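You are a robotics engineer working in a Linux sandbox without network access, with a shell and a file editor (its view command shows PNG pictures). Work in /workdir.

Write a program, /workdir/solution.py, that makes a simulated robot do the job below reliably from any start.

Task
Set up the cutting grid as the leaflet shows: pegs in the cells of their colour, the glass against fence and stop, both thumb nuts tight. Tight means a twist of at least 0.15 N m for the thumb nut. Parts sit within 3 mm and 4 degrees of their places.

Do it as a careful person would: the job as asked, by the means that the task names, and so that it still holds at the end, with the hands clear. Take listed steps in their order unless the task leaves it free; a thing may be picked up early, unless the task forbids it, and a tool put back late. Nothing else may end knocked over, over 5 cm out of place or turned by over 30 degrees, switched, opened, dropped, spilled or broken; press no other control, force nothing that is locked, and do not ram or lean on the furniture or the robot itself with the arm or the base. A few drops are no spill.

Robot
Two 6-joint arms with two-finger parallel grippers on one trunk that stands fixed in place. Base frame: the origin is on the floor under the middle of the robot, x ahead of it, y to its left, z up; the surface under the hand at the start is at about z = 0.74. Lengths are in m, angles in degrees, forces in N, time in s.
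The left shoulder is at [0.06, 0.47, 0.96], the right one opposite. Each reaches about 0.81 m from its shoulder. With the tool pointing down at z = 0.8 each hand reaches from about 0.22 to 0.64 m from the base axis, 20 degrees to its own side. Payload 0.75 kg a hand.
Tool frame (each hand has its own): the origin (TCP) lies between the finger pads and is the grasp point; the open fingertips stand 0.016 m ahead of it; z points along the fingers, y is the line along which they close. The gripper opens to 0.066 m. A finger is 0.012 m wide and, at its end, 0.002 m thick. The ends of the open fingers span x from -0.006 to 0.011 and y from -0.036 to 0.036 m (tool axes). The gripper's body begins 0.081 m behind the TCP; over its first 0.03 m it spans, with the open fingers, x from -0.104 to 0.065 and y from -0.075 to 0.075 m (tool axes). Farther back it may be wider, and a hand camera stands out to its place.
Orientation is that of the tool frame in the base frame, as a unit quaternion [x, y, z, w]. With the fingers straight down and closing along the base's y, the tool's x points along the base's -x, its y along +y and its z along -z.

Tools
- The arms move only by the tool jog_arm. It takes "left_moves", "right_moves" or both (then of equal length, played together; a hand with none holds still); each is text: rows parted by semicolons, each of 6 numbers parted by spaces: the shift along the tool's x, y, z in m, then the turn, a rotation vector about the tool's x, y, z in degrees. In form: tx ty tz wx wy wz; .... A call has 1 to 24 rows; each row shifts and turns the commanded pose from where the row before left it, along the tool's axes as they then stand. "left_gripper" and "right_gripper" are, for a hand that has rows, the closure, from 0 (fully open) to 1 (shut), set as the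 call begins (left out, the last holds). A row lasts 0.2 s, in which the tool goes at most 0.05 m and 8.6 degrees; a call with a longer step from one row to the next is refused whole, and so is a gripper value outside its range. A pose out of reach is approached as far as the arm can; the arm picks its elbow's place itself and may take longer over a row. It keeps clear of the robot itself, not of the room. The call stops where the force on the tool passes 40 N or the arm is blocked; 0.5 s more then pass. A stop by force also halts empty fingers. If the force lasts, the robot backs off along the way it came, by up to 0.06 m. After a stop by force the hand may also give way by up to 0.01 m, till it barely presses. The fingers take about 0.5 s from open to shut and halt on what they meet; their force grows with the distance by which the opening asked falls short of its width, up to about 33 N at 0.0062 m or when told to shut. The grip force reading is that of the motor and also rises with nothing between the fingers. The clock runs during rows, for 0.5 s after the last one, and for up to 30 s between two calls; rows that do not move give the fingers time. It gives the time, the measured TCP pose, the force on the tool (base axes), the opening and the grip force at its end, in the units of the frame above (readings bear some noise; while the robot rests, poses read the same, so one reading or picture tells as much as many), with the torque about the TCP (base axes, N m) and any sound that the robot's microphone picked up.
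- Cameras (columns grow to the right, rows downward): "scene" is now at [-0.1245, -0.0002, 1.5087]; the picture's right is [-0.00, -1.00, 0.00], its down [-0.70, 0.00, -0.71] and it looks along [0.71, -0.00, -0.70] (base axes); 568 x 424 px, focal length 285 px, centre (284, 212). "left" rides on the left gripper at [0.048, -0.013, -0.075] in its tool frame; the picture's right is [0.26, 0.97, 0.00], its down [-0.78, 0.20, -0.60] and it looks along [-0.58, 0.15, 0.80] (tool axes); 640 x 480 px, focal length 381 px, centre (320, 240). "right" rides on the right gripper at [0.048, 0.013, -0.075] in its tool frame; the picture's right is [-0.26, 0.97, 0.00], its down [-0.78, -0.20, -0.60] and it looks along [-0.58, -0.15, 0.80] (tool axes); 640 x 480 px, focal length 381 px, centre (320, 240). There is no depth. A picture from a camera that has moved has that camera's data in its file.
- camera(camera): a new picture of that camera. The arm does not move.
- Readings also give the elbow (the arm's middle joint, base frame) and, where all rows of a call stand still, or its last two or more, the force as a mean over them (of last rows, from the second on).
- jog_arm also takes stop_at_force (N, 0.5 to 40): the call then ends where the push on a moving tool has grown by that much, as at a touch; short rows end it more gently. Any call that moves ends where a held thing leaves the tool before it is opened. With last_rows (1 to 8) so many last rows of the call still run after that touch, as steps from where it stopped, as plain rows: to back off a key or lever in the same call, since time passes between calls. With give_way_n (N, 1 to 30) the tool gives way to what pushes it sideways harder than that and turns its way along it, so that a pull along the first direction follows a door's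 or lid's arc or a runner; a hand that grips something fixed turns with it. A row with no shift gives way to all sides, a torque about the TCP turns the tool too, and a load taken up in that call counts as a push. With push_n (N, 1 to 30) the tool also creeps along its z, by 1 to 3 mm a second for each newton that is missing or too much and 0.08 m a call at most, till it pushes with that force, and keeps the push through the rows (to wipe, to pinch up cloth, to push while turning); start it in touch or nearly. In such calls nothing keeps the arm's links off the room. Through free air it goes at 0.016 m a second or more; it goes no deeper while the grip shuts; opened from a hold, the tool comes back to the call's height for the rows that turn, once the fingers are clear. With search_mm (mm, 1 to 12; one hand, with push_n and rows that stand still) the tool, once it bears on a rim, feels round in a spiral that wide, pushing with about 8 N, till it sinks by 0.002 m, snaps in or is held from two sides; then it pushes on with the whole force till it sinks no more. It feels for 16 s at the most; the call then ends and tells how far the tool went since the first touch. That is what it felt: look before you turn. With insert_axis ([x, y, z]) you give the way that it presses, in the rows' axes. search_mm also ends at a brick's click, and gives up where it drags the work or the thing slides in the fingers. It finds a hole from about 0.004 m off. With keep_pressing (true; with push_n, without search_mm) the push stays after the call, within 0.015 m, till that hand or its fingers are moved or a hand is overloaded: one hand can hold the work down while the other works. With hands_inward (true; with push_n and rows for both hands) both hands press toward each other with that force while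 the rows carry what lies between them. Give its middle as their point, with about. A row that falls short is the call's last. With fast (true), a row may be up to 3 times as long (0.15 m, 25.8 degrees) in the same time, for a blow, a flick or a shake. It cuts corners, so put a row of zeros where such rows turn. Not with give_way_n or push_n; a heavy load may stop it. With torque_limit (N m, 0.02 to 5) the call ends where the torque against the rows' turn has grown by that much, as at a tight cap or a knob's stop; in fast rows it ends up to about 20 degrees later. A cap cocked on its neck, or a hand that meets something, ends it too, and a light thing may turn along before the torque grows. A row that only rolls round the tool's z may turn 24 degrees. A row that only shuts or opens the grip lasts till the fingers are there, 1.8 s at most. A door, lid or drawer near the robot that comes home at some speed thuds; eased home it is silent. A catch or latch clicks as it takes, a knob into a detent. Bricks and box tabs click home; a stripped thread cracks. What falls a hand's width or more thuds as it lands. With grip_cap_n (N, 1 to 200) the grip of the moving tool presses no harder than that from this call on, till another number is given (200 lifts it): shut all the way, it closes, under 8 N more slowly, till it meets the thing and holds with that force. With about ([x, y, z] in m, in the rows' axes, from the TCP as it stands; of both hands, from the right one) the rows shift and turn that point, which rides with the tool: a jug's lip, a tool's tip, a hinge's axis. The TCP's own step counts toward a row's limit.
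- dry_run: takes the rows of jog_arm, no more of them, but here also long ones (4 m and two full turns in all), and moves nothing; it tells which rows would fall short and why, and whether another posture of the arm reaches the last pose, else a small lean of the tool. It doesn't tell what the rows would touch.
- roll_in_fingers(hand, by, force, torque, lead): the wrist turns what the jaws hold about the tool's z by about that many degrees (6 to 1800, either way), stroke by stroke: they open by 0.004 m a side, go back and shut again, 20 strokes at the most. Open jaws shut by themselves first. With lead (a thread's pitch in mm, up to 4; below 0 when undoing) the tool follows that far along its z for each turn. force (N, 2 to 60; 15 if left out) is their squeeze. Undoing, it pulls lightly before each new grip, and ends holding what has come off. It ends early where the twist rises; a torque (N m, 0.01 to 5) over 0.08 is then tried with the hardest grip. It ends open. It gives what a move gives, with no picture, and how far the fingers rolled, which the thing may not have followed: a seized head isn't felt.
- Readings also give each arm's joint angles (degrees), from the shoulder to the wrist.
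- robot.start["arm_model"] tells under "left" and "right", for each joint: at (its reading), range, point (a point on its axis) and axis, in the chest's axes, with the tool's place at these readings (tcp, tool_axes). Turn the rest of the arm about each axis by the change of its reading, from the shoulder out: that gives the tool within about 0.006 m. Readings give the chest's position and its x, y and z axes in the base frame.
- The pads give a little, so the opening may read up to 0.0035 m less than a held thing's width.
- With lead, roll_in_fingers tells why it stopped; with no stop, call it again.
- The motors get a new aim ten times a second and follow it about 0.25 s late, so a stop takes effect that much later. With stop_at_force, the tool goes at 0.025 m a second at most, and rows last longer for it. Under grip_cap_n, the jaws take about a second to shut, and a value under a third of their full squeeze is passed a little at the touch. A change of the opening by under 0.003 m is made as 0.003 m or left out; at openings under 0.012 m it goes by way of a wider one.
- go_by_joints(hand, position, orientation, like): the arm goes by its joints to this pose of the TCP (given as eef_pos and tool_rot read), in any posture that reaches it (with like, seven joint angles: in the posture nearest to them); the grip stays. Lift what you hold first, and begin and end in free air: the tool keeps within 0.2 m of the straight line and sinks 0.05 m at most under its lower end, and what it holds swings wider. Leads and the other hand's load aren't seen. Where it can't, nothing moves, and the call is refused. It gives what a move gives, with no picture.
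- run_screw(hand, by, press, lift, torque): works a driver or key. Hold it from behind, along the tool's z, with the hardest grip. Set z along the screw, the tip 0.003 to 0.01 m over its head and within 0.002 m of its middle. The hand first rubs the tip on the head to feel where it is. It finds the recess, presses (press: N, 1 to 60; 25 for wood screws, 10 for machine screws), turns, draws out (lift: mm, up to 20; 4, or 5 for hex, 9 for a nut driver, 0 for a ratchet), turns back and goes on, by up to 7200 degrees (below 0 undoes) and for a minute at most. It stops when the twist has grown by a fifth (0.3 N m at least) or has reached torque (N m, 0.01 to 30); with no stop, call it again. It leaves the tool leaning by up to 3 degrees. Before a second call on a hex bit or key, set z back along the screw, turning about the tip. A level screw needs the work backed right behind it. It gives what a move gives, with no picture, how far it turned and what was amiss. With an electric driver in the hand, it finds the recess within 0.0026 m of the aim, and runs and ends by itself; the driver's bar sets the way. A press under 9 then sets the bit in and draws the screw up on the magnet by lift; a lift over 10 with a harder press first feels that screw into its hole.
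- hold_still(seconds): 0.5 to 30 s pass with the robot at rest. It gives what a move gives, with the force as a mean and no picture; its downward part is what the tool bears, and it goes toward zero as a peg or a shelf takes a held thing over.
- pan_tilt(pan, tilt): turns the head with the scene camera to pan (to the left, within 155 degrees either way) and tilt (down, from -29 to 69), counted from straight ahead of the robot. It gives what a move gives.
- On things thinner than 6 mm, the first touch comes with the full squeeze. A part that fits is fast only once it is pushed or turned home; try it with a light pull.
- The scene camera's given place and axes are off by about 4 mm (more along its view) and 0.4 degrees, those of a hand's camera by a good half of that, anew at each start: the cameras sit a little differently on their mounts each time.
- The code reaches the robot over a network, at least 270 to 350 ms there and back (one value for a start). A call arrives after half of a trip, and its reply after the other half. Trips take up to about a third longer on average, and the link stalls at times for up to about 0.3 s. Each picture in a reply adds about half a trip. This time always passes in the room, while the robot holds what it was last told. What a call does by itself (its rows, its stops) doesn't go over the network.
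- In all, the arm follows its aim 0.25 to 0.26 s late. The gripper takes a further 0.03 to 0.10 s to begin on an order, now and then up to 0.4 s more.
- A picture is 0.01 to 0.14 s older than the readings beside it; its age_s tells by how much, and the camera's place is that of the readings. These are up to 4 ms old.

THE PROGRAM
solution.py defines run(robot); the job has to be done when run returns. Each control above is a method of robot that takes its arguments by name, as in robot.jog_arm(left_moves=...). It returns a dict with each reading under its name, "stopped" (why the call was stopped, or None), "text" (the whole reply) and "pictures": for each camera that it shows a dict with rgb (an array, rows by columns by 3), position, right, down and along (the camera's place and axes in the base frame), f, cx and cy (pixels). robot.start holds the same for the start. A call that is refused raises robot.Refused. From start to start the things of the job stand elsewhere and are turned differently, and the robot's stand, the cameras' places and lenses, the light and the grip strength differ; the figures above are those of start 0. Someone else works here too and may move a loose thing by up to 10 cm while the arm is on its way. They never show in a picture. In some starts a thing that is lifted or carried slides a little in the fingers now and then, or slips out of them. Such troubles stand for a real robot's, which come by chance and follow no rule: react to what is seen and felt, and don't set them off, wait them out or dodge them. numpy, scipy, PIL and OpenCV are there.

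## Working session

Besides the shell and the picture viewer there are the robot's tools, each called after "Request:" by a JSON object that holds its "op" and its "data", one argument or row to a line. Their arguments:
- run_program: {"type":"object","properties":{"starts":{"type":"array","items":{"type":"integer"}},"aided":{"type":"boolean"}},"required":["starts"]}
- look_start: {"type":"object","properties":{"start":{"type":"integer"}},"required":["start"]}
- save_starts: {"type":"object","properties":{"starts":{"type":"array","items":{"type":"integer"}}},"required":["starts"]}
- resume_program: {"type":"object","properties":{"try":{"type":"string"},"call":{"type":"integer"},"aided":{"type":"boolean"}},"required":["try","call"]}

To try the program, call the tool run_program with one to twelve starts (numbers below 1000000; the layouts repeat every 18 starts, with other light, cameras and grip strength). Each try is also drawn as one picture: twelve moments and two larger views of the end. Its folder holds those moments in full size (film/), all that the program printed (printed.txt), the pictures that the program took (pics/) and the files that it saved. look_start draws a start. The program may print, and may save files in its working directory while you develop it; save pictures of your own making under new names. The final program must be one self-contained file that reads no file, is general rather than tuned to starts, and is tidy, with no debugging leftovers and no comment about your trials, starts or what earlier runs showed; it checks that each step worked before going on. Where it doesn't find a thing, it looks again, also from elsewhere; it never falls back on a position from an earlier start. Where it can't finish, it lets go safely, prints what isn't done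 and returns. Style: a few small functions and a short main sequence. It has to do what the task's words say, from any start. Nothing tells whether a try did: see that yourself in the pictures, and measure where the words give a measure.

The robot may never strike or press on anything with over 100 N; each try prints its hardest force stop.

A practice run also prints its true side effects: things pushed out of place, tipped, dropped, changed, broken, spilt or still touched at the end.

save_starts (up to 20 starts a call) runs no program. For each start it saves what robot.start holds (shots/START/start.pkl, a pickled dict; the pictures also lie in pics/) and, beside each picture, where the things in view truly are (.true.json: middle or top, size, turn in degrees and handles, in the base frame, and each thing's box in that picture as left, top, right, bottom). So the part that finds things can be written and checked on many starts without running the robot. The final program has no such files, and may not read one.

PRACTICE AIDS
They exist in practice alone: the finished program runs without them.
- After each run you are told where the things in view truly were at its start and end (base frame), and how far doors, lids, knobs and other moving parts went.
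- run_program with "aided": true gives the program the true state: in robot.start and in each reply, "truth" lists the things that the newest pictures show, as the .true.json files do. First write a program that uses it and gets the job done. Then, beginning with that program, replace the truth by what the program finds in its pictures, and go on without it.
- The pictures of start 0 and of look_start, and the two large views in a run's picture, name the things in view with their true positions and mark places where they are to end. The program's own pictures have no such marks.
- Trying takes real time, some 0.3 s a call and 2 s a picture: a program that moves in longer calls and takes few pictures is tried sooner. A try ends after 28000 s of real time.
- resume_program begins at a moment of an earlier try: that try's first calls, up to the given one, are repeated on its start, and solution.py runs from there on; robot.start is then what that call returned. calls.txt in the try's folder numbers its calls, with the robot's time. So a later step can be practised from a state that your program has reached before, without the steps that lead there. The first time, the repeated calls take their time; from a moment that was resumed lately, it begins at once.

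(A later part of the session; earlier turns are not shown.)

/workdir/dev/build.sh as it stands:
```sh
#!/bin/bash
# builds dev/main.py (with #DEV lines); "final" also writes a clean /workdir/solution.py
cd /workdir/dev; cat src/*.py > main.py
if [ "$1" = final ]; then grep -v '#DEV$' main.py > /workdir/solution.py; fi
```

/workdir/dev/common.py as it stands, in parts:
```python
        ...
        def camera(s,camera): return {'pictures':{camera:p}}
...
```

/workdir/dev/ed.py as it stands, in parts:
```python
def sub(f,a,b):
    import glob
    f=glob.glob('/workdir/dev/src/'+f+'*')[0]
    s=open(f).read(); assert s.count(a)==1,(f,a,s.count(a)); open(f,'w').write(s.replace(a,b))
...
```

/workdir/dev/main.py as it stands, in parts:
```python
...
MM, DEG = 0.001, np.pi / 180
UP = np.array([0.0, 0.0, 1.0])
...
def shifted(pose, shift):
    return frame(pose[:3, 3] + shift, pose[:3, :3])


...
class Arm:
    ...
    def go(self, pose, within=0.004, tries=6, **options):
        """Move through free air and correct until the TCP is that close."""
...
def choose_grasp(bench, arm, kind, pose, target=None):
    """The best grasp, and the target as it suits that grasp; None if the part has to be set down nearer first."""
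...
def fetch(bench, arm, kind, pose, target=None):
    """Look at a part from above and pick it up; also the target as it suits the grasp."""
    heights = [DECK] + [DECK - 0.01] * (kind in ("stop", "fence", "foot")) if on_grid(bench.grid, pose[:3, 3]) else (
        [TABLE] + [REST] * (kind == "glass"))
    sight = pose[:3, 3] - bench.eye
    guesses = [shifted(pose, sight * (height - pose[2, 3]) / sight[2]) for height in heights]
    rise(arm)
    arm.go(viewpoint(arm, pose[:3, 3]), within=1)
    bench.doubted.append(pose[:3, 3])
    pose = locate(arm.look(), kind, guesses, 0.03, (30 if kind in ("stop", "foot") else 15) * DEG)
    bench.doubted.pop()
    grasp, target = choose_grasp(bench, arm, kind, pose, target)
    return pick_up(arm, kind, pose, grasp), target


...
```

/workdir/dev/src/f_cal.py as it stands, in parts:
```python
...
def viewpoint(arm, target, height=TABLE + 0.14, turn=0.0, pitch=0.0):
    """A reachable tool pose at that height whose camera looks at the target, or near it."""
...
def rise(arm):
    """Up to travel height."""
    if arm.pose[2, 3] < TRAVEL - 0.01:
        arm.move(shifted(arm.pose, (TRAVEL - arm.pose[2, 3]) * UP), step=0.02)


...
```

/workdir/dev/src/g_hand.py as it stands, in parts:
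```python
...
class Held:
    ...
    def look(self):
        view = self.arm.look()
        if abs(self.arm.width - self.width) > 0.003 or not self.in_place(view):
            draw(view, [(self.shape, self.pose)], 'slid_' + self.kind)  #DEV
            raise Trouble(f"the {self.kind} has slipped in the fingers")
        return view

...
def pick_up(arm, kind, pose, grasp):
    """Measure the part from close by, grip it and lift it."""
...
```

```bash
cd /workdir/dev; cat src/g_hand.py src/h_drag.py src/i_fit.py
```

```text
# ---------------------------------------------------------------- handling parts

TIPS = {"stop": 13.5 * MM, "fence": 13 * MM, "foot": 12.5 * MM, "glass": -0.7 * MM, "bar": 5 * MM, "nut": 5.5 * MM}
FLATS = 0.0262                                           # a nut gripped off its flats reads narrower
UNITS = np.array([MM] * 3 + [DEG] * 3)  #DEV


def lattice(radius, step):
    span = np.arange(-radius, radius + step / 2, step)
    return np.array([(x, y, 0) for x in span for y in span])


def locate(view, kind, guesses, radius, turn):
    """Pose of a part that stands upright near one of these guesses, at its height."""
    shape, like, fits = SHAPES[kind], view.like(SHAPES[kind].colour), []
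    for guess in guesses:
        poses = [guess @ flat(0, 0, 0, a * turn) for a in np.linspace(-1, 1, 7 + 6 * int(turn > 20 * DEG))]
        pose, _ = refine(view, shape, search(view, shape, like, poses, lattice(radius, radius / 12))[0])
        pose, contrast = search(view, shape, like, [pose], np.outer(np.linspace(-0.25, 0.25, 91) * shape.size[0], pose[:3, 0]))
        fits.append((*refine(view, shape, pose), contrast))
    pose, share, contrast = max(fits, key=lambda fit: fit[1])
    log('  locate', kind, round(contrast, 2), round(share, 2), gap(pose, guess) / UNITS); draw(view, [(shape, pose)], 'loc_' + kind)  #DEV
    if contrast < 0.3 or share < 0.4:
        raise Trouble(f"the {kind} is not where it was seen")
    return pose


class Held:
    """A part that the fingers have just closed on: they centre it and turn it square."""

    def __init__(self, arm, kind, pose):
        self.arm, self.kind, self.shape, self.width = arm, kind, SHAPES[kind], arm.width
        view = arm.look()
        hold = inverse(view.tool) @ pose
        side = hold[:3, np.abs(hold[1, :2]).argmax()]
        square = np.cross(side * np.sign(side[1]), [0, 1, 0]) * (kind != "nut")
        self.hold = frame((hold[0, 3], 0, hold[2, 3]), nudge(np.r_[0, 0, 0, square])[:3, :3] @ hold[:3, :3])
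        self.origin, self.row = view.tool @ self.hold, self.far_end(view, 0, 12)
        log('  gripped', kind, self.width, gap(self.hold, hold) / UNITS, 'row', self.row); draw(view, [(self.shape, self.pose)], 'grip_' + kind)  #DEV

    @property
    def pose(self):
        return self.arm.pose @ self.hold

    def far_end(self, view, around, reach):
        """Picture rows by which the end that points away from the camera lies beyond its place."""
        _, uv, normals, _ = self.shape.edges(view, view.tool @ self.hold)
        end = normals[:, 1] > 0.75
        shifts, found = find_edges(view, self.shape.colour, uv[end] + [0, around], normals[end], reach)
        shifts = shifts[found] / normals[end][found, 1]
        return around + np.median(shifts) if len(shifts) > 0.4 * end.sum() else np.nan

    def in_place(self, view):
        """Whether the part still sits as gripped. A nut is followed by its hole."""
        if self.kind == "nut":
            hole, depth = find_hole(view, view.tool @ self.hold)
            self.hold[0, 3] = place(inverse(view.tool), hole)[0]
            log('  hole', place(inverse(view.tool), hole) / MM, round(depth, 2))  #DEV
            return depth > 0.2 and abs(self.hold[0, 3]) < 0.004
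        log('  in hand', self.kind, self.arm.width, round(self.far_end(view, self.row, 6) - self.row, 2) if self.row == self.row else None)  #DEV
        return abs(self.row) < 7 and abs(self.far_end(view, self.row, 6) - self.row) < 4

    def look(self):
        view = self.arm.look()
        if abs(self.arm.width - self.width) > 0.003 or not self.in_place(view):
            draw(view, [(self.shape, self.pose)], 'slid_' + self.kind)  #DEV
            raise Trouble(f"the {self.kind} has slipped in the fingers")
        return view

    def tool_for(self, pose, height=0.0):
        return shifted(pose, height * UP) @ inverse(self.hold)


def grasp_pose(kind, turn, pitch=0.0, along=0.0):
    """Tool pose in the part's frame, with the lower corner of the fingertips at its height."""
    lift = max(HEEL * np.sin(pitch), TOE * np.sin(pitch))
    tips = frame((0.008 * np.sin(pitch), 0, TIPS[kind] + lift), pointing(0, pitch))
    return flat(along, 0, 0, turn) @ tips @ frame((0, 0, -TIP))


def span_of(kind, grasp):
    """Width of the part between the fingers."""
    return SHAPES[kind].size[0 if kind != "nut" and abs(grasp[0, 1]) > 0.7 else 1]


def lower(arm, pose, heights):
    """Settle on a pose from above, in ever finer steps."""
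    for height in heights:
        if height > 0.004:
            arm.move(shifted(pose, height * UP), step=0.008)
        else:
            arm.trim(shifted(pose, height * UP))


def gentle_force(arm):
    """Force reading at which the hovering tool would press lightly."""
    return np.clip(arm.force[2], 2, 5) + 3.5


def press(arm, level, force):
    """Sink in small steps until the TCP is at that level or the tool reads that force."""
    for _ in range(12):
        left = arm.pose[2, 3] - level
        if left < 0.3 * MM or arm.force[2] > force:
            return
        arm.sink(np.clip(0.7 * left, MM, 3 * MM))
        log('   press', round((arm.pose[2, 3] - level) / MM, 1), arm.force)  #DEV


def centre_nut(arm):
    """Grip the nut crosswise until two grips in a row have met its flats, which centres it."""
    for _ in range(4):
        on_flats = arm.width > FLATS
        arm.grip(0.036)
        arm.roll(arm.aim[5] - np.sign(arm.aim[5]) * (90 if on_flats else 105) * DEG)
        arm.grip(0, rows=6)
        log('  cross grip', on_flats, arm.width)  #DEV
        if on_flats and arm.width > FLATS:
            return


def pick_up(arm, kind, pose, grasp):
    """Measure the part from close by, grip it and lift it."""
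    width = span_of(kind, grasp)
    arm.go(shifted(pose @ grasp, 0.075 * UP), within=1)
    arm.go(shifted(pose @ grasp, 0.045 * UP), within=0.003)
    pose = locate(arm.look(), kind, [pose], 0.008, 3 * DEG)
    arm.grip(width + 0.018)
    for height in (0.02, 0.012, 0.012):
        lower(arm, pose @ grasp, (height, 0.007, 0.003))
        press(arm, (pose @ grasp)[2, 3] + 0.0005, gentle_force(arm))
        log('  at grasp', gap(arm.pose, pose @ grasp) / UNITS, arm.force)  #DEV
        if np.abs(gap(arm.pose, pose @ grasp)[:3] / [2.5, 2.5, 1.5]).max() < MM:
            break
    arm.grip(0, rows=6)
    if kind == "nut" and grasp[2, 2] < -0.999:
        centre_nut(arm)
        pose = frame((*(arm.pose @ frame((0, 0, TIP)))[:2, 3], pose[2, 3]), pose[:3, :3])
    if abs(arm.width - width + 0.001) > 0.003:
        raise Trouble(f"the fingers did not get the {kind}")
    arm.held = Held(arm, kind, pose)
    arm.move(shifted(arm.pose, 0.03 * UP), step=0.01)
    arm.held.look()
    return arm.held


def set_down(held, pose):
    """Put the part down on this spot."""
    arm = held.arm
    rise(arm)
    arm.go(held.tool_for(pose, 0.05))
    lower(arm, held.tool_for(pose), (0.02, 0.008))
    press(arm, held.tool_for(pose)[2, 3], gentle_force(arm) - 1)
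    let_go(arm)


# ---------------------------------------------------------------- sliding the grid

def measure_grid(bench, arm, point=(0, 0, 0), height=TABLE + 0.14, cells=1):
    """Look at a point of the grid from above and update the grid's pose."""
    rise(arm)
    arm.go(viewpoint(arm, place(bench.grid, point), height), within=1)
    view = arm.look()
    grid = fit_grid(view, bench.grid, bench.solids(), cells)
    draw(view, [], 'grid', grid)  #DEV
    if grid is None:
        raise Trouble("the grid is not where it was seen")
    bench.grid = grid
    return view


def follow_grid(bench, view, solids=(), near=False):
    """Update the grid's pose from a close picture. If it is not near, the picture has to confirm it."""
    grid = fit_grid(view, bench.grid, bench.solids() + list(solids), near=near)
    spot = place(inverse(bench.grid), view.tool[:3, 3]) * [1, 1, 0]
    if grid is not None and norm(place(grid, spot) - place(bench.grid, spot)) < 0.005:
        bench.grid = grid
    elif not near:
        raise Trouble("the grid is not where it was seen")


def wall_grasp(i, j, turn):
    """Tool pose in the grid's frame, leaning so that a corner of each finger dips in beside this cell."""
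    return flat(*cell(i, j), turn) @ frame((-0.003, 0, -0.0045), pointing(0, 25 * DEG)) @ frame((-HEEL, 0, -TIP))


def slide_grid(bench, arm, grasp, shift):
    """Take the grid by two of its walls and slide it over the table."""
    measure_grid(bench, arm)
    arm.grip(0.034)
    arm.go(shifted(bench.grid @ grasp, 0.07 * UP), within=1)
    arm.go(shifted(bench.grid @ grasp, 0.035 * UP))
    follow_grid(bench, arm.look())
    pose = bench.grid @ grasp
    lower(arm, pose, (0.02, 0.009))
    press(arm, pose[2, 3], gentle_force(arm))
    log('  in cell', gap(arm.pose, pose) / UNITS, arm.force)  #DEV
    if arm.pose[2, 3] > pose[2, 3] + 0.002:
        raise Trouble("the fingers did not get into the grid")
    arm.grip(0, rows=6)
    if abs(arm.width - PITCH - WALL) > 0.004:
        raise Trouble("the fingers did not get the grid")
    before = arm.pose
    arm.move(shifted(before, shift), step=0.008)
    log('  slid', arm.width, gap(arm.pose, shifted(before, shift)) / UNITS, arm.force)  #DEV
    moved = arm.pose @ inverse(before) @ bench.grid
    bench.grid = flat(*moved[:2, 3], DECK, yaw_of(moved))
    let_go(arm, 0.01)


# ---------------------------------------------------------------- fitting parts

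PLACES = {"stop": flat(-0.117, 0, -0.01, 90 * DEG), "fence": flat(-0.081, -0.045, -0.01),
          "foot 1": flat(0, 0.081, -0.01), "foot 2": flat(0, -0.081, -0.01),
          "glass": flat(-0.023, -0.011, 0), "bar": flat(0, 0, 0.004, 90 * DEG),
          "nut 1": flat(0, 0.081, 0.018), "nut 2": flat(0, -0.081, 0.018)}
ENTRY = {"stop": 0.01, "fence": 0.01, "foot": 0.01, "bar": 0.013, "nut": 0.007}   # first touch above the place
THREAD = 0.001                                           # lead of the studs
TIGHT, FIRM = 0.22, 0.29                                 # N m as read, with the wrist's friction: needed, and aimed at


def kind_of(name):
    return name.split()[0]


def watch(bench, held, target, near=True):
    """Measure part and grid in one picture; the part's x, y and yaw off its target, in grid axes."""
    view = held.look()
    follow_grid(bench, view, [place(held.pose, solid) for solid in held.shape.solids], near)
    miss = gap(inverse(bench.grid) @ held.pose, target)
    log('  miss', miss / UNITS, held.arm.force); draw(view, [(held.shape, held.pose), (held.shape, bench.grid @ target, (255, 255, 0))], 'watch_' + held.kind, bench.grid)  #DEV
    return miss[[0, 1, 5]]


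def approach(bench, held, target):
    """Carry the part to some millimetres above its target."""
    rise(held.arm)
    held.arm.go(held.tool_for(bench.grid @ target, max(TRAVEL - held.tool_for(bench.grid @ target)[2, 3], 0.05)), within=1)
    held.arm.go(held.tool_for(bench.grid @ target, 0.035))
    watch(bench, held, target, near=False)
    lower(held.arm, held.tool_for(bench.grid @ target), (0.018, 0.007))
    watch(bench, held, target)


def steer(bench, held, target):
    """Bring the part to just above its target."""
    approach(bench, held, target)
    lower(held.arm, held.tool_for(bench.grid @ target), (0.004, 0.003))
    for _ in range(3):
        miss = watch(bench, held, target)
        if norm(miss[:2]) + abs(miss[2]) * held.shape.size[0] / 2 < 0.6 * MM:
            break
        held.arm.trim(held.tool_for(bench.grid @ target, 0.002))


def insert(bench, held, target):
    """Lower pegs or holes into their mates, circling as long as they bear on the rim."""
    arm = held.arm
    steer(bench, held, target @ flat(0, 0, ENTRY[held.kind]))
    level, force = held.tool_for(bench.grid @ target)[2, 3], gentle_force(arm)
    depth = arm.pose[2, 3] - level - ENTRY[held.kind] + 0.004
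    for radius in (1.7, 2.5, 4, 5.5, 7, 8.5):
        arm.circle((radius - 1) * MM, (radius + 1) * MM, (0.6 + 0.25 * radius) * DEG, depth)
        log('   circled', gap(inverse(bench.grid @ target) @ held.pose, np.eye(4)) / UNITS, arm.force)  #DEV
        press(arm, level - 0.002, force)
        if arm.pose[2, 3] < level + 0.002:
            return let_go(arm)
        depth = MM
    raise Trouble(f"the {held.kind} does not go in")


def glass_gap(x, y, yaw):
    """Widest gap at the stop or along the fence, for a glass that far off its place."""
    return max(x, y - 0.085 * yaw, y - 0.008 * yaw)


def lay_glass(bench, held, target):
    """Lower the glass clear of fence and stop, swing it against both and set it down."""
    arm, clear = held.arm, 0.004
    tips = max(-place(inverse(held.hold), [(HEEL, 0, TIP), (TOE, 0, TIP)])[:, 2].min(), 0)
    swing = nudge(np.array([0, 0, 0, 1, -1, 0]) * clear / (arm.links[2] + TIP))[:3, :3]
    approach(bench, held, frame(target[:3, 3] + (clear, clear, tips + 0.002), swing @ target[:3, :3]))
    for push, height in ((0, 4.5), (1, 3), (1.5, 2), (2, 2), (2, 2)):
        arm.trim(held.tool_for(bench.grid @ shifted(target, np.array([-push, -push, height]) * MM + tips * UP)))
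        if glass_gap(*watch(bench, held, target)) < 0 and height < 4:
            break
    press(arm, held.tool_for(bench.grid @ target, tips + 0.0005)[2, 3], gentle_force(arm) - 1.5)
    watch(bench, held, target)  #DEV
    let_go(arm, 0.008)


def regrip(arm, angle, level):
    """Take the nut whose underside is at this level anew, with the wrist turned back to this angle."""
    arm.grip(0.046, rows=3)
    arm.roll(angle)
    view = arm.look()
    hole, depth = find_hole(view, frame((*view.tool[:2, 3], level)), 0.009)
    aside = (hole - place(view.tool, (0, 0, TIPS["nut"])))[:2]
    above = view.tool[2, 3] - level - TIPS["nut"] - TIP
    log('  regrip', aside / MM, round(above / MM, 1), round(depth, 2))  #DEV
    if depth < 0.2:
        raise Trouble("the nut is not between the fingers")
    if norm(aside) > 2.5 * MM or above < -MM:
        arm.sink(0.7 * min(above, 0), (*aside * (norm(aside) > 2.5 * MM), 0))
    arm.grip(0)
    if arm.width < 0.022:
        raise Trouble("the nut got out of the fingers")


def tighten(arm, seat):
    """Twist the nut on in small steps until it is firm; whether it holds the torque that is asked for."""
    regrip(arm, -60 * DEG, seat)
    twists = [0, 0]
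    while len(twists) < 11 and np.mean(twists[-2:]) < FIRM:
        arm.roll(arm.aim[5] + 5 * DEG)
        twists.append(arm.robot.hold_still(seconds=1)[arm.side + "_ft_torque"][2])
    log('  twists', twists[2:], arm.width, round((arm.aim - arm.q)[5] / DEG, 2))  #DEV
    return np.mean(twists[-2:]) > TIGHT


def start_nut(bench, held, target):
    """Set the nut on its stud and give it half a turn."""
    arm = held.arm
    target = target @ flat(0, 0, ENTRY["nut"], arm.joints(held.tool_for(bench.grid @ target))[5] + 60 * DEG)
    steer(bench, held, target)
    entry, force = held.tool_for(bench.grid @ target)[2, 3], gentle_force(arm)
    for radius in (1 * MM, 2.5 * MM):
        press(arm, entry - 0.003, force)
        log('  on stud', (arm.pose[2, 3] - entry) / MM, arm.force)  #DEV
        if radius < 2 * MM or arm.pose[2, 3] > entry - 1.2 * MM:
            arm.circle(radius - MM, radius + MM, 0)
        arm.roll(arm.aim[5] + 90 * DEG, step=10 * DEG)
    log('  started', (arm.pose[2, 3] - entry) / MM, arm.force, arm.width)  #DEV
    if arm.pose[2, 3] > entry:
        raise Trouble("the nut does not go on its stud")
    let_go(arm)


def screw(arm, target, height):
    """Run a nut down from this height stroke by stroke and tighten it."""
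    seat, sweep = target[2, 3], 120 * DEG
    tool = frame(target[:3, 3] + (height + TIPS["nut"] + TIP) * UP, pointing(arm.bearing(target[:3, 3]) + sweep))
    arm.go(shifted(tool, 0.04 * UP), within=0.003)
    lower(arm, tool, (0.02, 0.008, 0.003))
    for _ in range(14):
        regrip(arm, -sweep, seat + height)
        ran = arm.roll(sweep, step=10.1 * DEG, torque_limit=0.13)
        height = max(height - THREAD * sweep / np.pi, 0) * ran
        log('  stroke', ran, round(arm.q[5] / DEG + 120), round(height / MM, 1), arm.width, arm.twist)  #DEV
        if not ran and tighten(arm, seat):
            return let_go(arm)
    raise Trouble("the nut does not get tight")


def nut_height(view, target):
    """How high above its seat the picture shows the nut on this stud."""
    hole, depth = find_hole(view, shifted(target, 0.003 * UP), 0.009)
    ray = view.camera[:3, 3] - hole
    off = hole + ray * ((target[:2, 3] - hole[:2]) @ ray[:2]) / (ray[:2] @ ray[:2]) - place(target, 0.016 * UP)
    log('  CHECK nut', round(depth, 2), off / MM); draw(view, [(SHAPES['nut'], shifted(target, off))], 'check')  #DEV
    if depth < 0.2 or norm(off[:2]) > 2.5 * MM or not -0.003 < off[2] < 0.011:
        raise Trouble("the nut is not on its stud")
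    return off[2]


def verify(view, kind, target):
    """Complain unless the picture shows the part at its target."""
    if kind == "nut":
        nut_height(view, target)
        return
    pose, share = refine(view, SHAPES[kind], target) if kind == "bar" else (locate(view, kind, [target], 0.008, 3 * DEG), 1)
    miss = gap(inverse(target) @ pose, np.eye(4))[[0, 1, 5]]
    log('  CHECK', kind, round(share, 2), miss / [MM, MM, DEG]); draw(view, [(SHAPES[kind], pose)], 'check') if kind == 'bar' else None  #DEV
    if share < 0.5 or norm(miss[:2]) > 2.5 * MM or abs(miss[2]) > 3.5 * DEG or (kind == "glass" and glass_gap(*miss) > 1.3 * MM):
        raise Trouble(f"the {kind} does not sit right")


def finish(bench):
    """Check the part that was fitted last, and tighten it if it is a nut."""
    name, arm = bench.seated[-1], bench.fitter

    def look():
        return measure_grid(bench, arm, PLACES[name][:3, 3], TRAVEL + 0.02, cells=0), bench.grid @ PLACES[name]

    view, target = look()
    try:
        verify(view, kind_of(name), target)
    except Trouble:
        bench.seated, bench.fitter = bench.seated[:-1], None
        raise
    if kind_of(name) == "nut":
        screw(arm, target, max(nut_height(view, target), 0))
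        if nut_height(*look()) > 2.5 * MM:
            raise Trouble("the nut is not down")
    bench.fitter = None
```

```bash
cd /workdir/dev; cat src/j_scene.py; cat ed.py dbg.py devtools.py ls_ lg cn show.py t30.py t31.py; cat /workdir/solution.py
```

```text
# ---------------------------------------------------------------- the table as the head sees it

GRID = Shape("grey", [box(*2 * GRID_HALF / MM, -16, 0)], rounding=0)
REST = TABLE + 0.018                                     # where the glass lies at first
SPACING = 0.005
MAP = np.array([[(x, y, TABLE) for y in np.arange(-0.65, 0.65, SPACING)] for x in np.arange(0.15, 0.85, SPACING)])
BODY = np.array([(x, y, -0.081) for x in (-0.104, -0.02, 0.065) for y in (-0.085, 0, 0.085)])


def grow(mask, pixels):
    return cv2.dilate(mask, np.ones((2 * pixels + 1,) * 2))


def on_grid(grid, point):
    return bool((np.abs(place(inverse(grid), point)[:2]) < GRID_HALF).all())


def find_grid(view):
    """The grid by its outline, turned as its coloured cells say."""
    like, shifts = 1 - view.like("table"), lattice(0.36, 0.012)
    pose, contrast = search(view, GRID, like, [flat(0.44, 0, DECK, yaw * DEG) for yaw in range(0, 180, 6)],
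                            shifts[np.abs(shifts[:, 0]) < 0.18], 0.014)
    if contrast < 0.6:
        raise Trouble("the grid is not in sight")
    pose, _ = search(view, GRID, like, [pose @ flat(0, 0, 0, yaw * DEG) for yaw in range(-4, 5)],
                     lattice(0.012, 0.002), 0.004)

    def unlikeness(grid):
        return sum(view.sample(view.unlike[colour], place(grid, cell(*ij) + lattice(0.008, 0.004))).min()
                   for colour in ("red", "yellow") for ij in MARKED[colour])

    return min(pose, pose @ flat(0, 0, 0, np.pi), key=unlikeness)


def likeness(view, kind):
    """Map of how much each pixel of the head's picture looks like this kind of part."""
    if kind == "nut":
        dark = -cv2.morphologyEx(view.light, cv2.MORPH_CLOSE, np.ones((3, 3)))
        return np.clip(4 * dark - 1.3, 0, 1) * np.clip(view.like("grey") + view.like("table"), 0, 1)
    if kind == "bar":
        return view.like("grey") * np.clip(4 * cv2.morphologyEx(view.light, cv2.MORPH_OPEN, np.ones((3, 3))) + 0.8, 0, 1)
    return view.like(SHAPES[kind].colour)


def find_parts(view, kind, allowed, grid):
    """Poses of the parts of this kind among the allowed pixels, the clearest first."""
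    shape, like, found = SHAPES[kind], likeness(view, kind) * allowed, []
    _, _, stats, centres = cv2.connectedComponentsWithStats(np.uint8(like > 0.5))
    for area, uv in zip(stats[1:, cv2.CC_STAT_AREA], centres[1:, None]):
        height = DECK if on_grid(grid, view.ground(uv, DECK)[0]) else REST if kind == "glass" else TABLE
        guess = flat(*view.ground(uv, height + 0.7 * shape.size[2])[0, :2], height)
        if 0.25 < area / view.cover([place(guess, solid) for solid in shape.solids]).sum() < 3:
            poses = [guess @ flat(0, 0, 0, yaw * DEG) for yaw in range(0, 1 if kind == "nut" else 180, 6)]
            pose, contrast = search(view, shape, like, poses, lattice(0.012, 0.002), 0.003)
            found += [(contrast + (height != DECK), pose)] * int(contrast > 0.5)
    log('  scene', kind, [(p[:2, 3].round(3), round(float(c), 2)) for c, p in found])  #DEV
    return [pose for _, pose in sorted(found, key=lambda f: -f[0])]


def on_map(layer, points):
    return pick(layer, (points[..., 1::-1] - MAP[0, 0, 1::-1]) / SPACING)


class Bench:
    """What is known of the table: the grid, the parts seated on it, the loose ones and the free room."""

    def __init__(self, robot):
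        self.robot, self.arms = robot, [Arm(robot, side) for side in ("left", "right")]
        self.grid, self.seated, self.loose = None, [], []
        self.fitter = None                               # the arm that has yet to check what it fitted
        self.doubted = []                                # spots where a closer look showed no part
        self.bias = np.zeros(3)

    def solids(self, kinds=SHAPES):
        return [place(self.grid @ PLACES[name], solid) for name in self.seated if kind_of(name) in kinds
                for solid in SHAPES[kind_of(name)].solids]

    def marks(self):
        return [place(self.grid, cell(*ij) + lattice(0.01, 0.02)) for cells in MARKED.values() for ij in cells]

    def nearest(self, pose):
        return min(self.arms, key=lambda arm: norm(pose[:3, 3] - arm.shoulder))

    def view(self):
        for arm in self.arms:
            park(arm)
        reply = self.robot.camera(camera="scene")
        picture = reply["pictures"]["scene"]
        import dbg; dbg.report(reply)  #DEV
        return View(picture, shifted(camera_pose(picture), self.bias), white_level(picture))

    def calibrate(self):
        """Calibrate the arms on the grid, and the head's camera on what they measured."""
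        seen = find_grid(self.view())
        self.grid = calibrate(self.arms, seen)
        self.bias += self.grid[:3, 3] - seen[:3, 3]

    def parts_in(self, view, kind, allowed):
        self.eye = view.camera[:3, 3]
        return [(kind, pose) for pose in find_parts(view, kind, allowed, self.grid)
                if sum(norm((pose[:3, 3] - spot)[:2]) < 0.012 for spot in self.doubted) < 2]

    def survey(self):
        """Find the grid and the loose parts in the head's picture."""
        view = self.view()
        seen = find_grid(view)
        log('  survey', (gap(seen, self.grid) / UNITS)[[0, 1, 5]])  #DEV
        if norm(place(seen, GRID.solids[0]) - place(self.grid, GRID.solids[0])).max() > 0.018:
            self.grid = seen
        grid, seated = view.cover([place(self.grid, GRID.solids[0])]), view.cover(self.solids())
        other = cv2.morphologyEx(np.uint8(view.like("table") < 0.5), cv2.MORPH_CLOSE, np.ones((3, 3)))
        disk = cv2.getStructuringElement(cv2.MORPH_ELLIPSE, (int(view.focal * 0.075) | 1,) * 2)
        large = cv2.morphologyEx(other, cv2.MORPH_OPEN, disk)
        allowed = (grow(large, 1) <= grid) & (view.cover(self.marks()) + grow(seated, 1) == 0)
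        missing = [kind_of(name) for name in PLACES if name not in self.seated]
        self.loose = [part for kind in SHAPES if kind in missing
                      for part in self.parts_in(view, kind, allowed)[:missing.count(kind)]]
        parts = view.cover([place(pose, solid) for kind, pose in self.loose if kind != "glass" for solid in SHAPES[kind].solids])
        self.map_table(view, other, large, grow(grid | seated, 3), grow(parts, 3))
        draw(view, [(SHAPES[k], p) for k, p in self.loose] + [(GRID, self.grid)], 'survey')  #DEV

    def scan(self, kind):
        """Look for a part all over the table with the hands' cameras."""
        for arm in self.arms:
            for x, y in ((0.35, 0.45), (0.58, 0.35), (0.58, 0.05), (0.33, 0.1)):
                arm.go(viewpoint(arm, np.array([x, arm.sign * y, TABLE]), TABLE + 0.2), within=1)
                view = arm.look()
                allowed = view.hidden + grow(view.cover(self.marks() + self.solids([kind])), 5) == 0
                found = [(kind, pose) for _, pose in self.parts_in(view, kind, allowed)
                         if pose[0, 3] > self.edge and on_map(self.heights, pose[None, :3, 3]) < TABLE + 0.03]
                draw(view, [(SHAPES[k], p) for k, p in found], 'scan')  #DEV
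                if found:
                    self.loose += found[:1]
                    return park(arm)
            park(arm)
        raise Trouble(f"the {kind} is not in sight")

    def map_table(self, view, other, large, grid, parts):
        """Map the table's near edge, the room around each spot, what is in the way and how high the leaflet leans."""
        other, large, grid, parts = (pick(mask, view.pixels(MAP), 0) > 0 for mask in (other, large, grid, parts))
        self.edge = MAP[np.argmax((~other).mean(1) > 0.3), 0, 0]
        beyond = MAP[..., 0] > self.edge + 0.025
        self.room = cv2.distanceTransform(np.uint8(~(other | grid | parts)), cv2.DIST_L2, 5) * SPACING
        fixed = cv2.morphologyEx(np.uint8(other & beyond & ~grid & ~parts), cv2.MORPH_OPEN, np.ones((2, 2)))
        self.fixed = MAP[cv2.morphologyEx(fixed, cv2.MORPH_GRADIENT, np.ones((2, 2))) > 0]
        self.heights = TABLE + 1.4 * SPACING * np.cumsum(grow(np.uint8(large & beyond & ~grid), 2), 0)

    def headroom(self, tool):
        """How far the gripper's body stays above the leaflet."""
        points = place(tool, BODY)
        return np.min(points[:, 2] - on_map(self.heights, points))


def sub(f,a,b):
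    import glob
    f=glob.glob('/workdir/dev/src/'+f+'*')[0]
    s=open(f).read(); assert s.count(a)==1,(f,a,s.count(a)); open(f,'w').write(s.replace(a,b))
def redef(f,name,text):
    """replace top-level def (or 4-space method when name starts with '.')"""
    import glob,re
    f=glob.glob('/workdir/dev/src/'+f+'*')[0]; s=open(f).read()
    if name[0]=='.':
        a=s.index('    def '+name[1:]+'('); m=re.search(r'\n\n(    def |    @|\n|$)',s[a:]); b=a+m.start()
        s=s[:a]+text.strip('\n')+s[b:] if text else s[:a]+s[b+2:]
    else:
        a=s.index('\ndef '+name+'(')+1 if '\ndef '+name+'(' in s else s.index('def '+name+'(')
        b=s.find('\n\n\n',a); b=len(s)-1 if b<0 else b
        s=s[:a]+text.strip('\n')+s[b:] if text else s[:a]+s[b+3:]
    open(f,'w').write(s)
"""dev helpers: keep every view, draw fits"""
import sys,pickle,os; sys.path.insert(0,'/workdir/dev')
import main
from main import *
from PIL import Image
np.set_printoptions(suppress=True,linewidth=200,precision=2)
U=np.array([MM]*3+[DEG]*3)
NAME={'squaring fence':'fence','glass stop':'stop','bar foot':'foot','long teal glass strip':'glass','guide bar':'bar','thumb nut':'nut','waffle cutting grid':'grid','strip rest':'rest','cutting grid leaflet':'leaflet'}
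def tpose(t):
    k=NAME[t['name']]
    return k,flat(*t['centre'][:2],t['foot_top_z'][k=='grid'],(t['yaw']+(90 if k in('stop','bar') else 0))*DEG)
N=[0]
def draw(v,items,name=None,grid=None):
    im=np.clip(v.rgb*1.4,0,255).astype(np.uint8); im[v.hidden>0]//=2; im[v.hidden>0,2]+=40
    def dots(uv,c):
        for p in uv[(np.abs(uv)<2000).all(1)]: cv2.circle(im,tuple(np.int32(p*16)),12,c,-1,cv2.LINE_AA,4)
    if grid is not None: P=place(grid,WALLS); dots(v.pixels(P[v.sees(P)]),(255,0,255))
    for shape,pose,*c in items:
        pts,n,r,rim=shape.edges(v,pose); dots(v.pixels(place(pose,pts)),c[0] if c else (0,255,255))
    if name:
        N[0]+=1; Image.fromarray(im).save('d%03d_%s.jpg'%(N[0],name),quality=90)
    return im
def savecal(arms,grid,path): pickle.dump(([(a.offsets,a.mount,a.play) for a in arms],grid),open(path,'wb'))
def loadcal(arms,path):
    c,grid=pickle.load(open(path,'rb'))
    for a,x in zip(arms,c): a.offsets,a.mount,a.play=x
    return grid
from devtools import log
LAST=[None]
def report(reply):
    if 'truth' not in reply: return
    TT=[t for t in reply['truth'] if t['name'] in NAME]; T=[tpose(t) for t in TT]; g=[p for k,p in T if k=='grid']
    if not g: return
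    out=[]
    for (k,p),t in zip(T,TT):
        r=inverse(g[0])@p
        if k=='grid': out.append('grid(%.0f %.0f %.0f)'%(p[0,3]/MM,p[1,3]/MM,yaw_of(p)/DEG))
        elif k not in('leaflet',) and (abs(r[:2,3])<GRID_HALF).all(): out.append('%s[%.0f %.0f %.0f %.0f]'%(k,*r[:3,3]/MM,wrap(yaw_of(r),np.pi/2)/DEG))
        if t['tilt']>2 and k!='leaflet': out.append('TILT %s %s at %s'%(k,t['tilt'],t['centre']))
    log('TRUTH',*out)
def save(bench,stage):
    r=bench.robot; bench.robot=None
    for a in bench.arms: a.robot=None
    pickle.dump(bench,open('%s.pkl'%stage[0].split()[0],'wb')); bench.robot=r
    for a in bench.arms: a.robot=r
    log('SAVED',stage,'t',r.hold_still(seconds=.5)['t'])
def load(robot,name):
    s=pickle.load(open(name,'rb')); s.robot=robot
    for a in s.arms: a.robot=robot
    return s
import numpy as np,cv2
from PIL import Image
np.set_printoptions(suppress=True,linewidth=200,precision=2)
N=[0]; ON=[True]
def log(*a):
    if ON[0]: print(*a,file=open('log.txt','a'))
def draw(v,items,name=None,grid=None):
    if not ON[0]: return
    import main
    im=np.clip(v.rgb*1.4,0,255).astype(np.uint8); im[v.hidden>0]//=2; im[v.hidden>0,2]+=40
    def dots(uv,c):
        for p in uv[(np.abs(uv)<2000).all(1)]: cv2.circle(im,tuple(np.int32(p*16)),12,c,-1,cv2.LINE_AA,4)
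    if grid is not None: P=main.place(grid,main.WALLS); dots(v.pixels(P[v.sees(P)]),(255,0,255))
    for shape,pose,*c in items:
        dots(shape.edges(v,pose)[1],c[0] if c else (0,255,255))
    if name:
        N[0]+=1; Image.fromarray(im).save('d%03d_%s.jpg'%(N[0],name),quality=90); log('      [d%03d]'%N[0])
        if name[:3] in('loc','gri','che','sli','sur','cal','wat'):
            import pickle; p=dict(v.raw[0]); p['rgb']=np.array(p['rgb']); pickle.dump(((p,)+v.raw[1:],[it[1] for it in items],grid),open('d%03d.pk'%N[0],'wb'))
    return im
#!/bin/bash
# short log: ls_ RUN [start]
grep -E 'TRUTH|=====|TROUBLE|CHECK|SAVED|  grasp|started|twists|survey' /workdir/runs/$1_start${2:-*}/log.txt | cut -c1-${W:-170}
#!/bin/bash
# lg RUN [start]: print the dev log
grep -v '^      \[d' /workdir/runs/$1_start${2:-*}/log.txt | cut -c1-${W:-180}
#!/usr/bin/env python3
# cn RUN START: call numbers of the saved stages
import sys,glob,re
d=glob.glob('/workdir/runs/%s_start%s'%(sys.argv[1],sys.argv[2] if len(sys.argv)>2 else '*'))[0]
C=[l for l in open(d+'/calls.txt') if 'hold_still' in l][:5]
S=[l.strip() for l in open(d+'/log.txt') if l.startswith('SAVED')]
for c,s in zip(C,S): print(c.strip(),'|',s)
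import sys,glob; sys.path.insert(0,'/workdir/dev')
from common import *
# show.py SCALE RUN[_start]:n,n,n ...
sc=float(sys.argv[1]); ims=[]
for arg in sys.argv[2:]:
    r,ns=arg.split(':'); r=r.split('_'); d=sorted(glob.glob('/workdir/runs/%s_start%s'%(r[0],r[1] if len(r)>1 else '*')))[-1]
    for a in ns.split(','):
        for f in sorted(glob.glob(d+'/d%03d_*.jpg'%int(a)) if a.isdigit() else glob.glob(d+'/'+a)):
            im=cv2.resize(np.array(Image.open(f).convert('RGB')),(int(640*sc),int(480*sc)),interpolation=cv2.INTER_AREA); cv2.putText(im,d.split('start')[-1]+' '+f.split('/')[-1][:-4],(4,im.shape[0]-6),0,.5,(255,255,0)); ims.append(im)
sheet(ims,min(len(ims),max(1,int(1950/ims[0].shape[1]))),'/workdir/dev/v.png')
import sys,pickle,glob; sys.path.insert(0,'/workdir/dev')
from main import *
import devtools; devtools.ON[0]=False
np.set_printoptions(suppress=True,precision=2,linewidth=200)
def load(f):
    raw,poses,grid=pickle.load(open(f,'rb')); return View(*raw),poses,grid
if __name__=='__main__':
  G=flat(.386,.072,DECK,-6*DEG)
  for n in (1,2,3):
    v,_,_=load('/workdir/runs/052_start51/d%03d.pk'%n)
    import main
    old=main.match_cells
    def mc(view,pose,clear,most):
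        r=old(view,pose,clear,most); pose=r[0]
        for c in MARKED:
            for ij in MARKED[c]:
                p=place(pose,cell(*ij))[None]
                print(c,ij,clear(p),view.sample(view.rgb,p),view.sample(view.light,p),view.sample(view.like(c),p),{k:round(float(view.sample(u,p)[0]),2) for k,u in view.unlike.items() if view.sample(u,p)[0]<.6})
        print(r[1]); return r
    main.match_cells=mc; fit_grid(v,G,cells=3); main.match_cells=old
from t30 import *
G=flat(.386,.072,DECK,-6*DEG)
for n in (1,2,3): print(fit_grid(load('/workdir/runs/052_start51/d%03d.pk'%n)[0],G,cells=3) is not None)
devtools.ON[0]=True
import main; main.log=print; main.draw=lambda *a:None
for r,n in (('45',90),('45',94),('45',91),('45',78),('46',None),('47',None),('52',None)):
    f='/workdir/runs/052_start%s/d%03d.pk'%(r,n) if n else sorted(glob.glob('/workdir/runs/052_start%s/*loc_glass.jpg'%r))[0][:-14]+'.pk'
    v,(p,),_=load(f); print(f,p[:3,3])
    s=p[:3,3]-v.camera[:3,3]
    for h in (TABLE,REST):
        try: locate(v,'glass',[shifted(p,s*(h-p[2,3])/s[2])],.03,15*DEG)
        except Trouble as e: print(e)
import sys; sys.path.insert(0,'/workdir/dev')
from main import run
```

```bash
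cd /workdir/dev; cat > /tmp/e1.py <<'EOF'
from ed import *
sub('k','''    sight = pose[:3, 3] - bench.eye
    guesses = [shifted(pose, sight * (height - pose[2, 3]) / sight[2]) for height in heights]
    rise(arm)
    arm.go(viewpoint(arm, pose[:3, 3]), within=1)
    bench.doubted.append(pose[:3, 3])
    pose = locate(arm.look(), kind, guesses, 0.03, (30 if kind in ("stop", "foot") else 15) * DEG)
    bench.doubted.pop()
    grasp, target = choose_grasp(bench, arm, kind, pose, target)
    return pick_up(arm, kind, pose, grasp), target
''','''    rise(arm)
    arm.go(viewpoint(arm, pose[:3, 3]), within=1)
    view = arm.look()
    bench.doubted.append(pose[:3, 3])
    pose = locate(view, kind, along_sight(pose, bench.eye, heights), 0.03, (30 if kind in ("stop", "foot") else 15) * DEG)
    bench.doubted.pop()
    grasp, target = choose_grasp(bench, arm, kind, pose, target)
    return pick_up(arm, kind, along_sight(pose, view.camera[:3, 3], heights), grasp), target
''')
sub('g','''def locate(view''','''def along_sight(pose, eye, heights):
    """The poses at these heights that look like this one from the eye, the nearest first."""
    sight = pose[:3, 3] - eye
    return [shifted(pose, sight * rise / sight[2]) for rise in sorted(np.array(heights) - pose[2, 3], key=abs)]


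def locate(view''')
sub('g','''def pick_up(arm, kind, pose, grasp):''','''def pick_up(arm, kind, guesses, grasp):''')
sub('g','''    arm.go(shifted(pose @ grasp, 0.075 * UP), within=1)
    arm.go(shifted(pose @ grasp, 0.045 * UP), within=0.003)
    pose = locate(arm.look(), kind, [pose], 0.008, 3 * DEG)
''','''    arm.go(shifted(guesses[0] @ grasp, 0.075 * UP), within=1)
    arm.go(shifted(guesses[0] @ grasp, 0.045 * UP), within=0.003)
    pose = locate(arm.look(), kind, guesses, 0.008, 3 * DEG)
''')
sub('g','''    pose, share, contrast = max(fits, key=lambda fit: fit[1])''','''    pose, share, contrast = max(fits, key=lambda fit: fit[1] + fit[2])''')
EOF
python /tmp/e1.py; sed -i 's/for rise in sorted(np.array(heights) - pose\[2, 3\], key=abs)/for lift in sorted(np.array(heights) - pose[2, 3], key=abs)/; s/sight \* rise \/ sight/sight * lift \/ sight/' src/g_hand.py; ./build.sh; python -c "import main"; python t31.py 2>&1 | tail -40; grep -h twists ../runs/052_start*/log.txt
```

```text
True
True
True
/workdir/runs/052_start45/d090.pk [0.25 0.5  0.76]
  locate glass 0.96 0.68 [ 8.3 -0.7 -0.  -0.   0.   0. ]
  locate glass 0.96 0.96 [ 0. -0.  0.  0. -0. -0.]
/workdir/runs/052_start45/d094.pk [0.25 0.5  0.76]
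  locate glass 0.96 0.81 [ 8.46 -0.35 -0.   -0.    0.    0.4 ]
  locate glass 0.66 0.66 [ 0. -0.  0.  0. -0. -0.]
/workdir/runs/052_start45/d091.pk [0.25 0.51 0.76]
  locate glass 1.0 1.0 [12.   -1.14 -0.   -0.    0.    0.02]
  locate glass 0.61 0.61 [ 0. -0.  0.  0. -0.  0.]
/workdir/runs/052_start45/d078.pk [0.66 0.35 0.76]
  locate glass 0.69 0.39 [ 3.68  7.37  0.   -0.   -0.   -1.96]
the glass is not where it was seen
  locate glass 1.0 0.96 [ 0.  0. -0.  0.  0. -0.]
/workdir/runs/052_start46/d053.pk [0.62 0.25 0.76]
  locate glass 0.56 0.5 [ 0.18 -8.09  0.   -0.   -0.    0.03]
  locate glass 1.0 0.86 [ 0.  0. -0. -0.  0. -0.]
/workdir/runs/052_start47/d059.pk [0.57 0.37 0.76]
  locate glass 0.66 0.48 [ 0.04 -7.98  0.   -0.   -0.    0.12]
  locate glass 1.0 0.68 [ 0.  0. -0. -0.  0. -0.]
/workdir/runs/052_start52/d055.pk [0.48 0.32 0.76]
  locate glass 0.62 0.48 [ 0.3  -7.83  0.   -0.   -0.    0.53]
  locate glass 1.0 0.8 [-0. -0. -0. -0.  0.  0.]
  twists [0.18, 0.16, 0.22, 0.3, 0.29] 0.0252 3.03
  twists [0.24, 0.24, 0.25, 0.26, 0.31, 0.37] 0.0251 3.42
  twists [0.08, 0.17, 0.08, 0.23, 0.23, 0.34, 0.22, 0.38] 0.0264 3.11
  twists [0.14, 0.13, 0.21, 0.27, 0.28, 0.39] 0.026 3.09
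  twists [0.17, 0.17, 0.22, 0.18, 0.26, 0.33] 0.0252 2.58
  twists [0.08, 0.19, 0.18, 0.21, 0.22, 0.31, 0.36] 0.0252 2.9
  twists [0.11, 0.24, 0.21, 0.28, 0.36] 0.0248 3.29
  twists [0.11, 0.18, 0.16, 0.16, 0.25, 0.25, 0.36] 0.0253 3.22
  twists [0.18, 0.18, 0.2, 0.22, 0.2, 0.26, 0.34] 0.0251 3.55
  twists [0.18, 0.16, 0.21, 0.28, 0.32] 0.0253 2.94
  twists [0.19, 0.2, 0.25, 0.16, 0.1, 0.13, 0.21, 0.26, 0.3] 0.0251 2.44Traceback (most recent call last):
  File "/tmp/e1.py", line 1, in <module>
    from ed import *
ModuleNotFoundError: No module named 'ed'
```

```bash
cd /workdir/dev; PYTHONPATH=. python /tmp/e1.py; sed -i 's/for rise in sorted(np.array(heights) - pose\[2, 3\], key=abs)/for lift in sorted(np.array(heights) - pose[2, 3], key=abs)/; s/sight \* rise \/ sight/sight * lift \/ sight/' src/g_hand.py; ./build.sh; python -c "import main"; grep -n "along_sight" -A3 src/g_hand.py; grep -n "UNITS" main.py | grep -v '#DEV$'
```

```text
13:def along_sight(pose, eye, heights):
14-    """The poses at these heights that look like this one from the eye, the nearest first."""
15-    sight = pose[:3, 3] - eye
16-    return [shifted(pose, sight * lift / sight[2]) for lift in sorted(np.array(heights) - pose[2, 3], key=abs)]
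```

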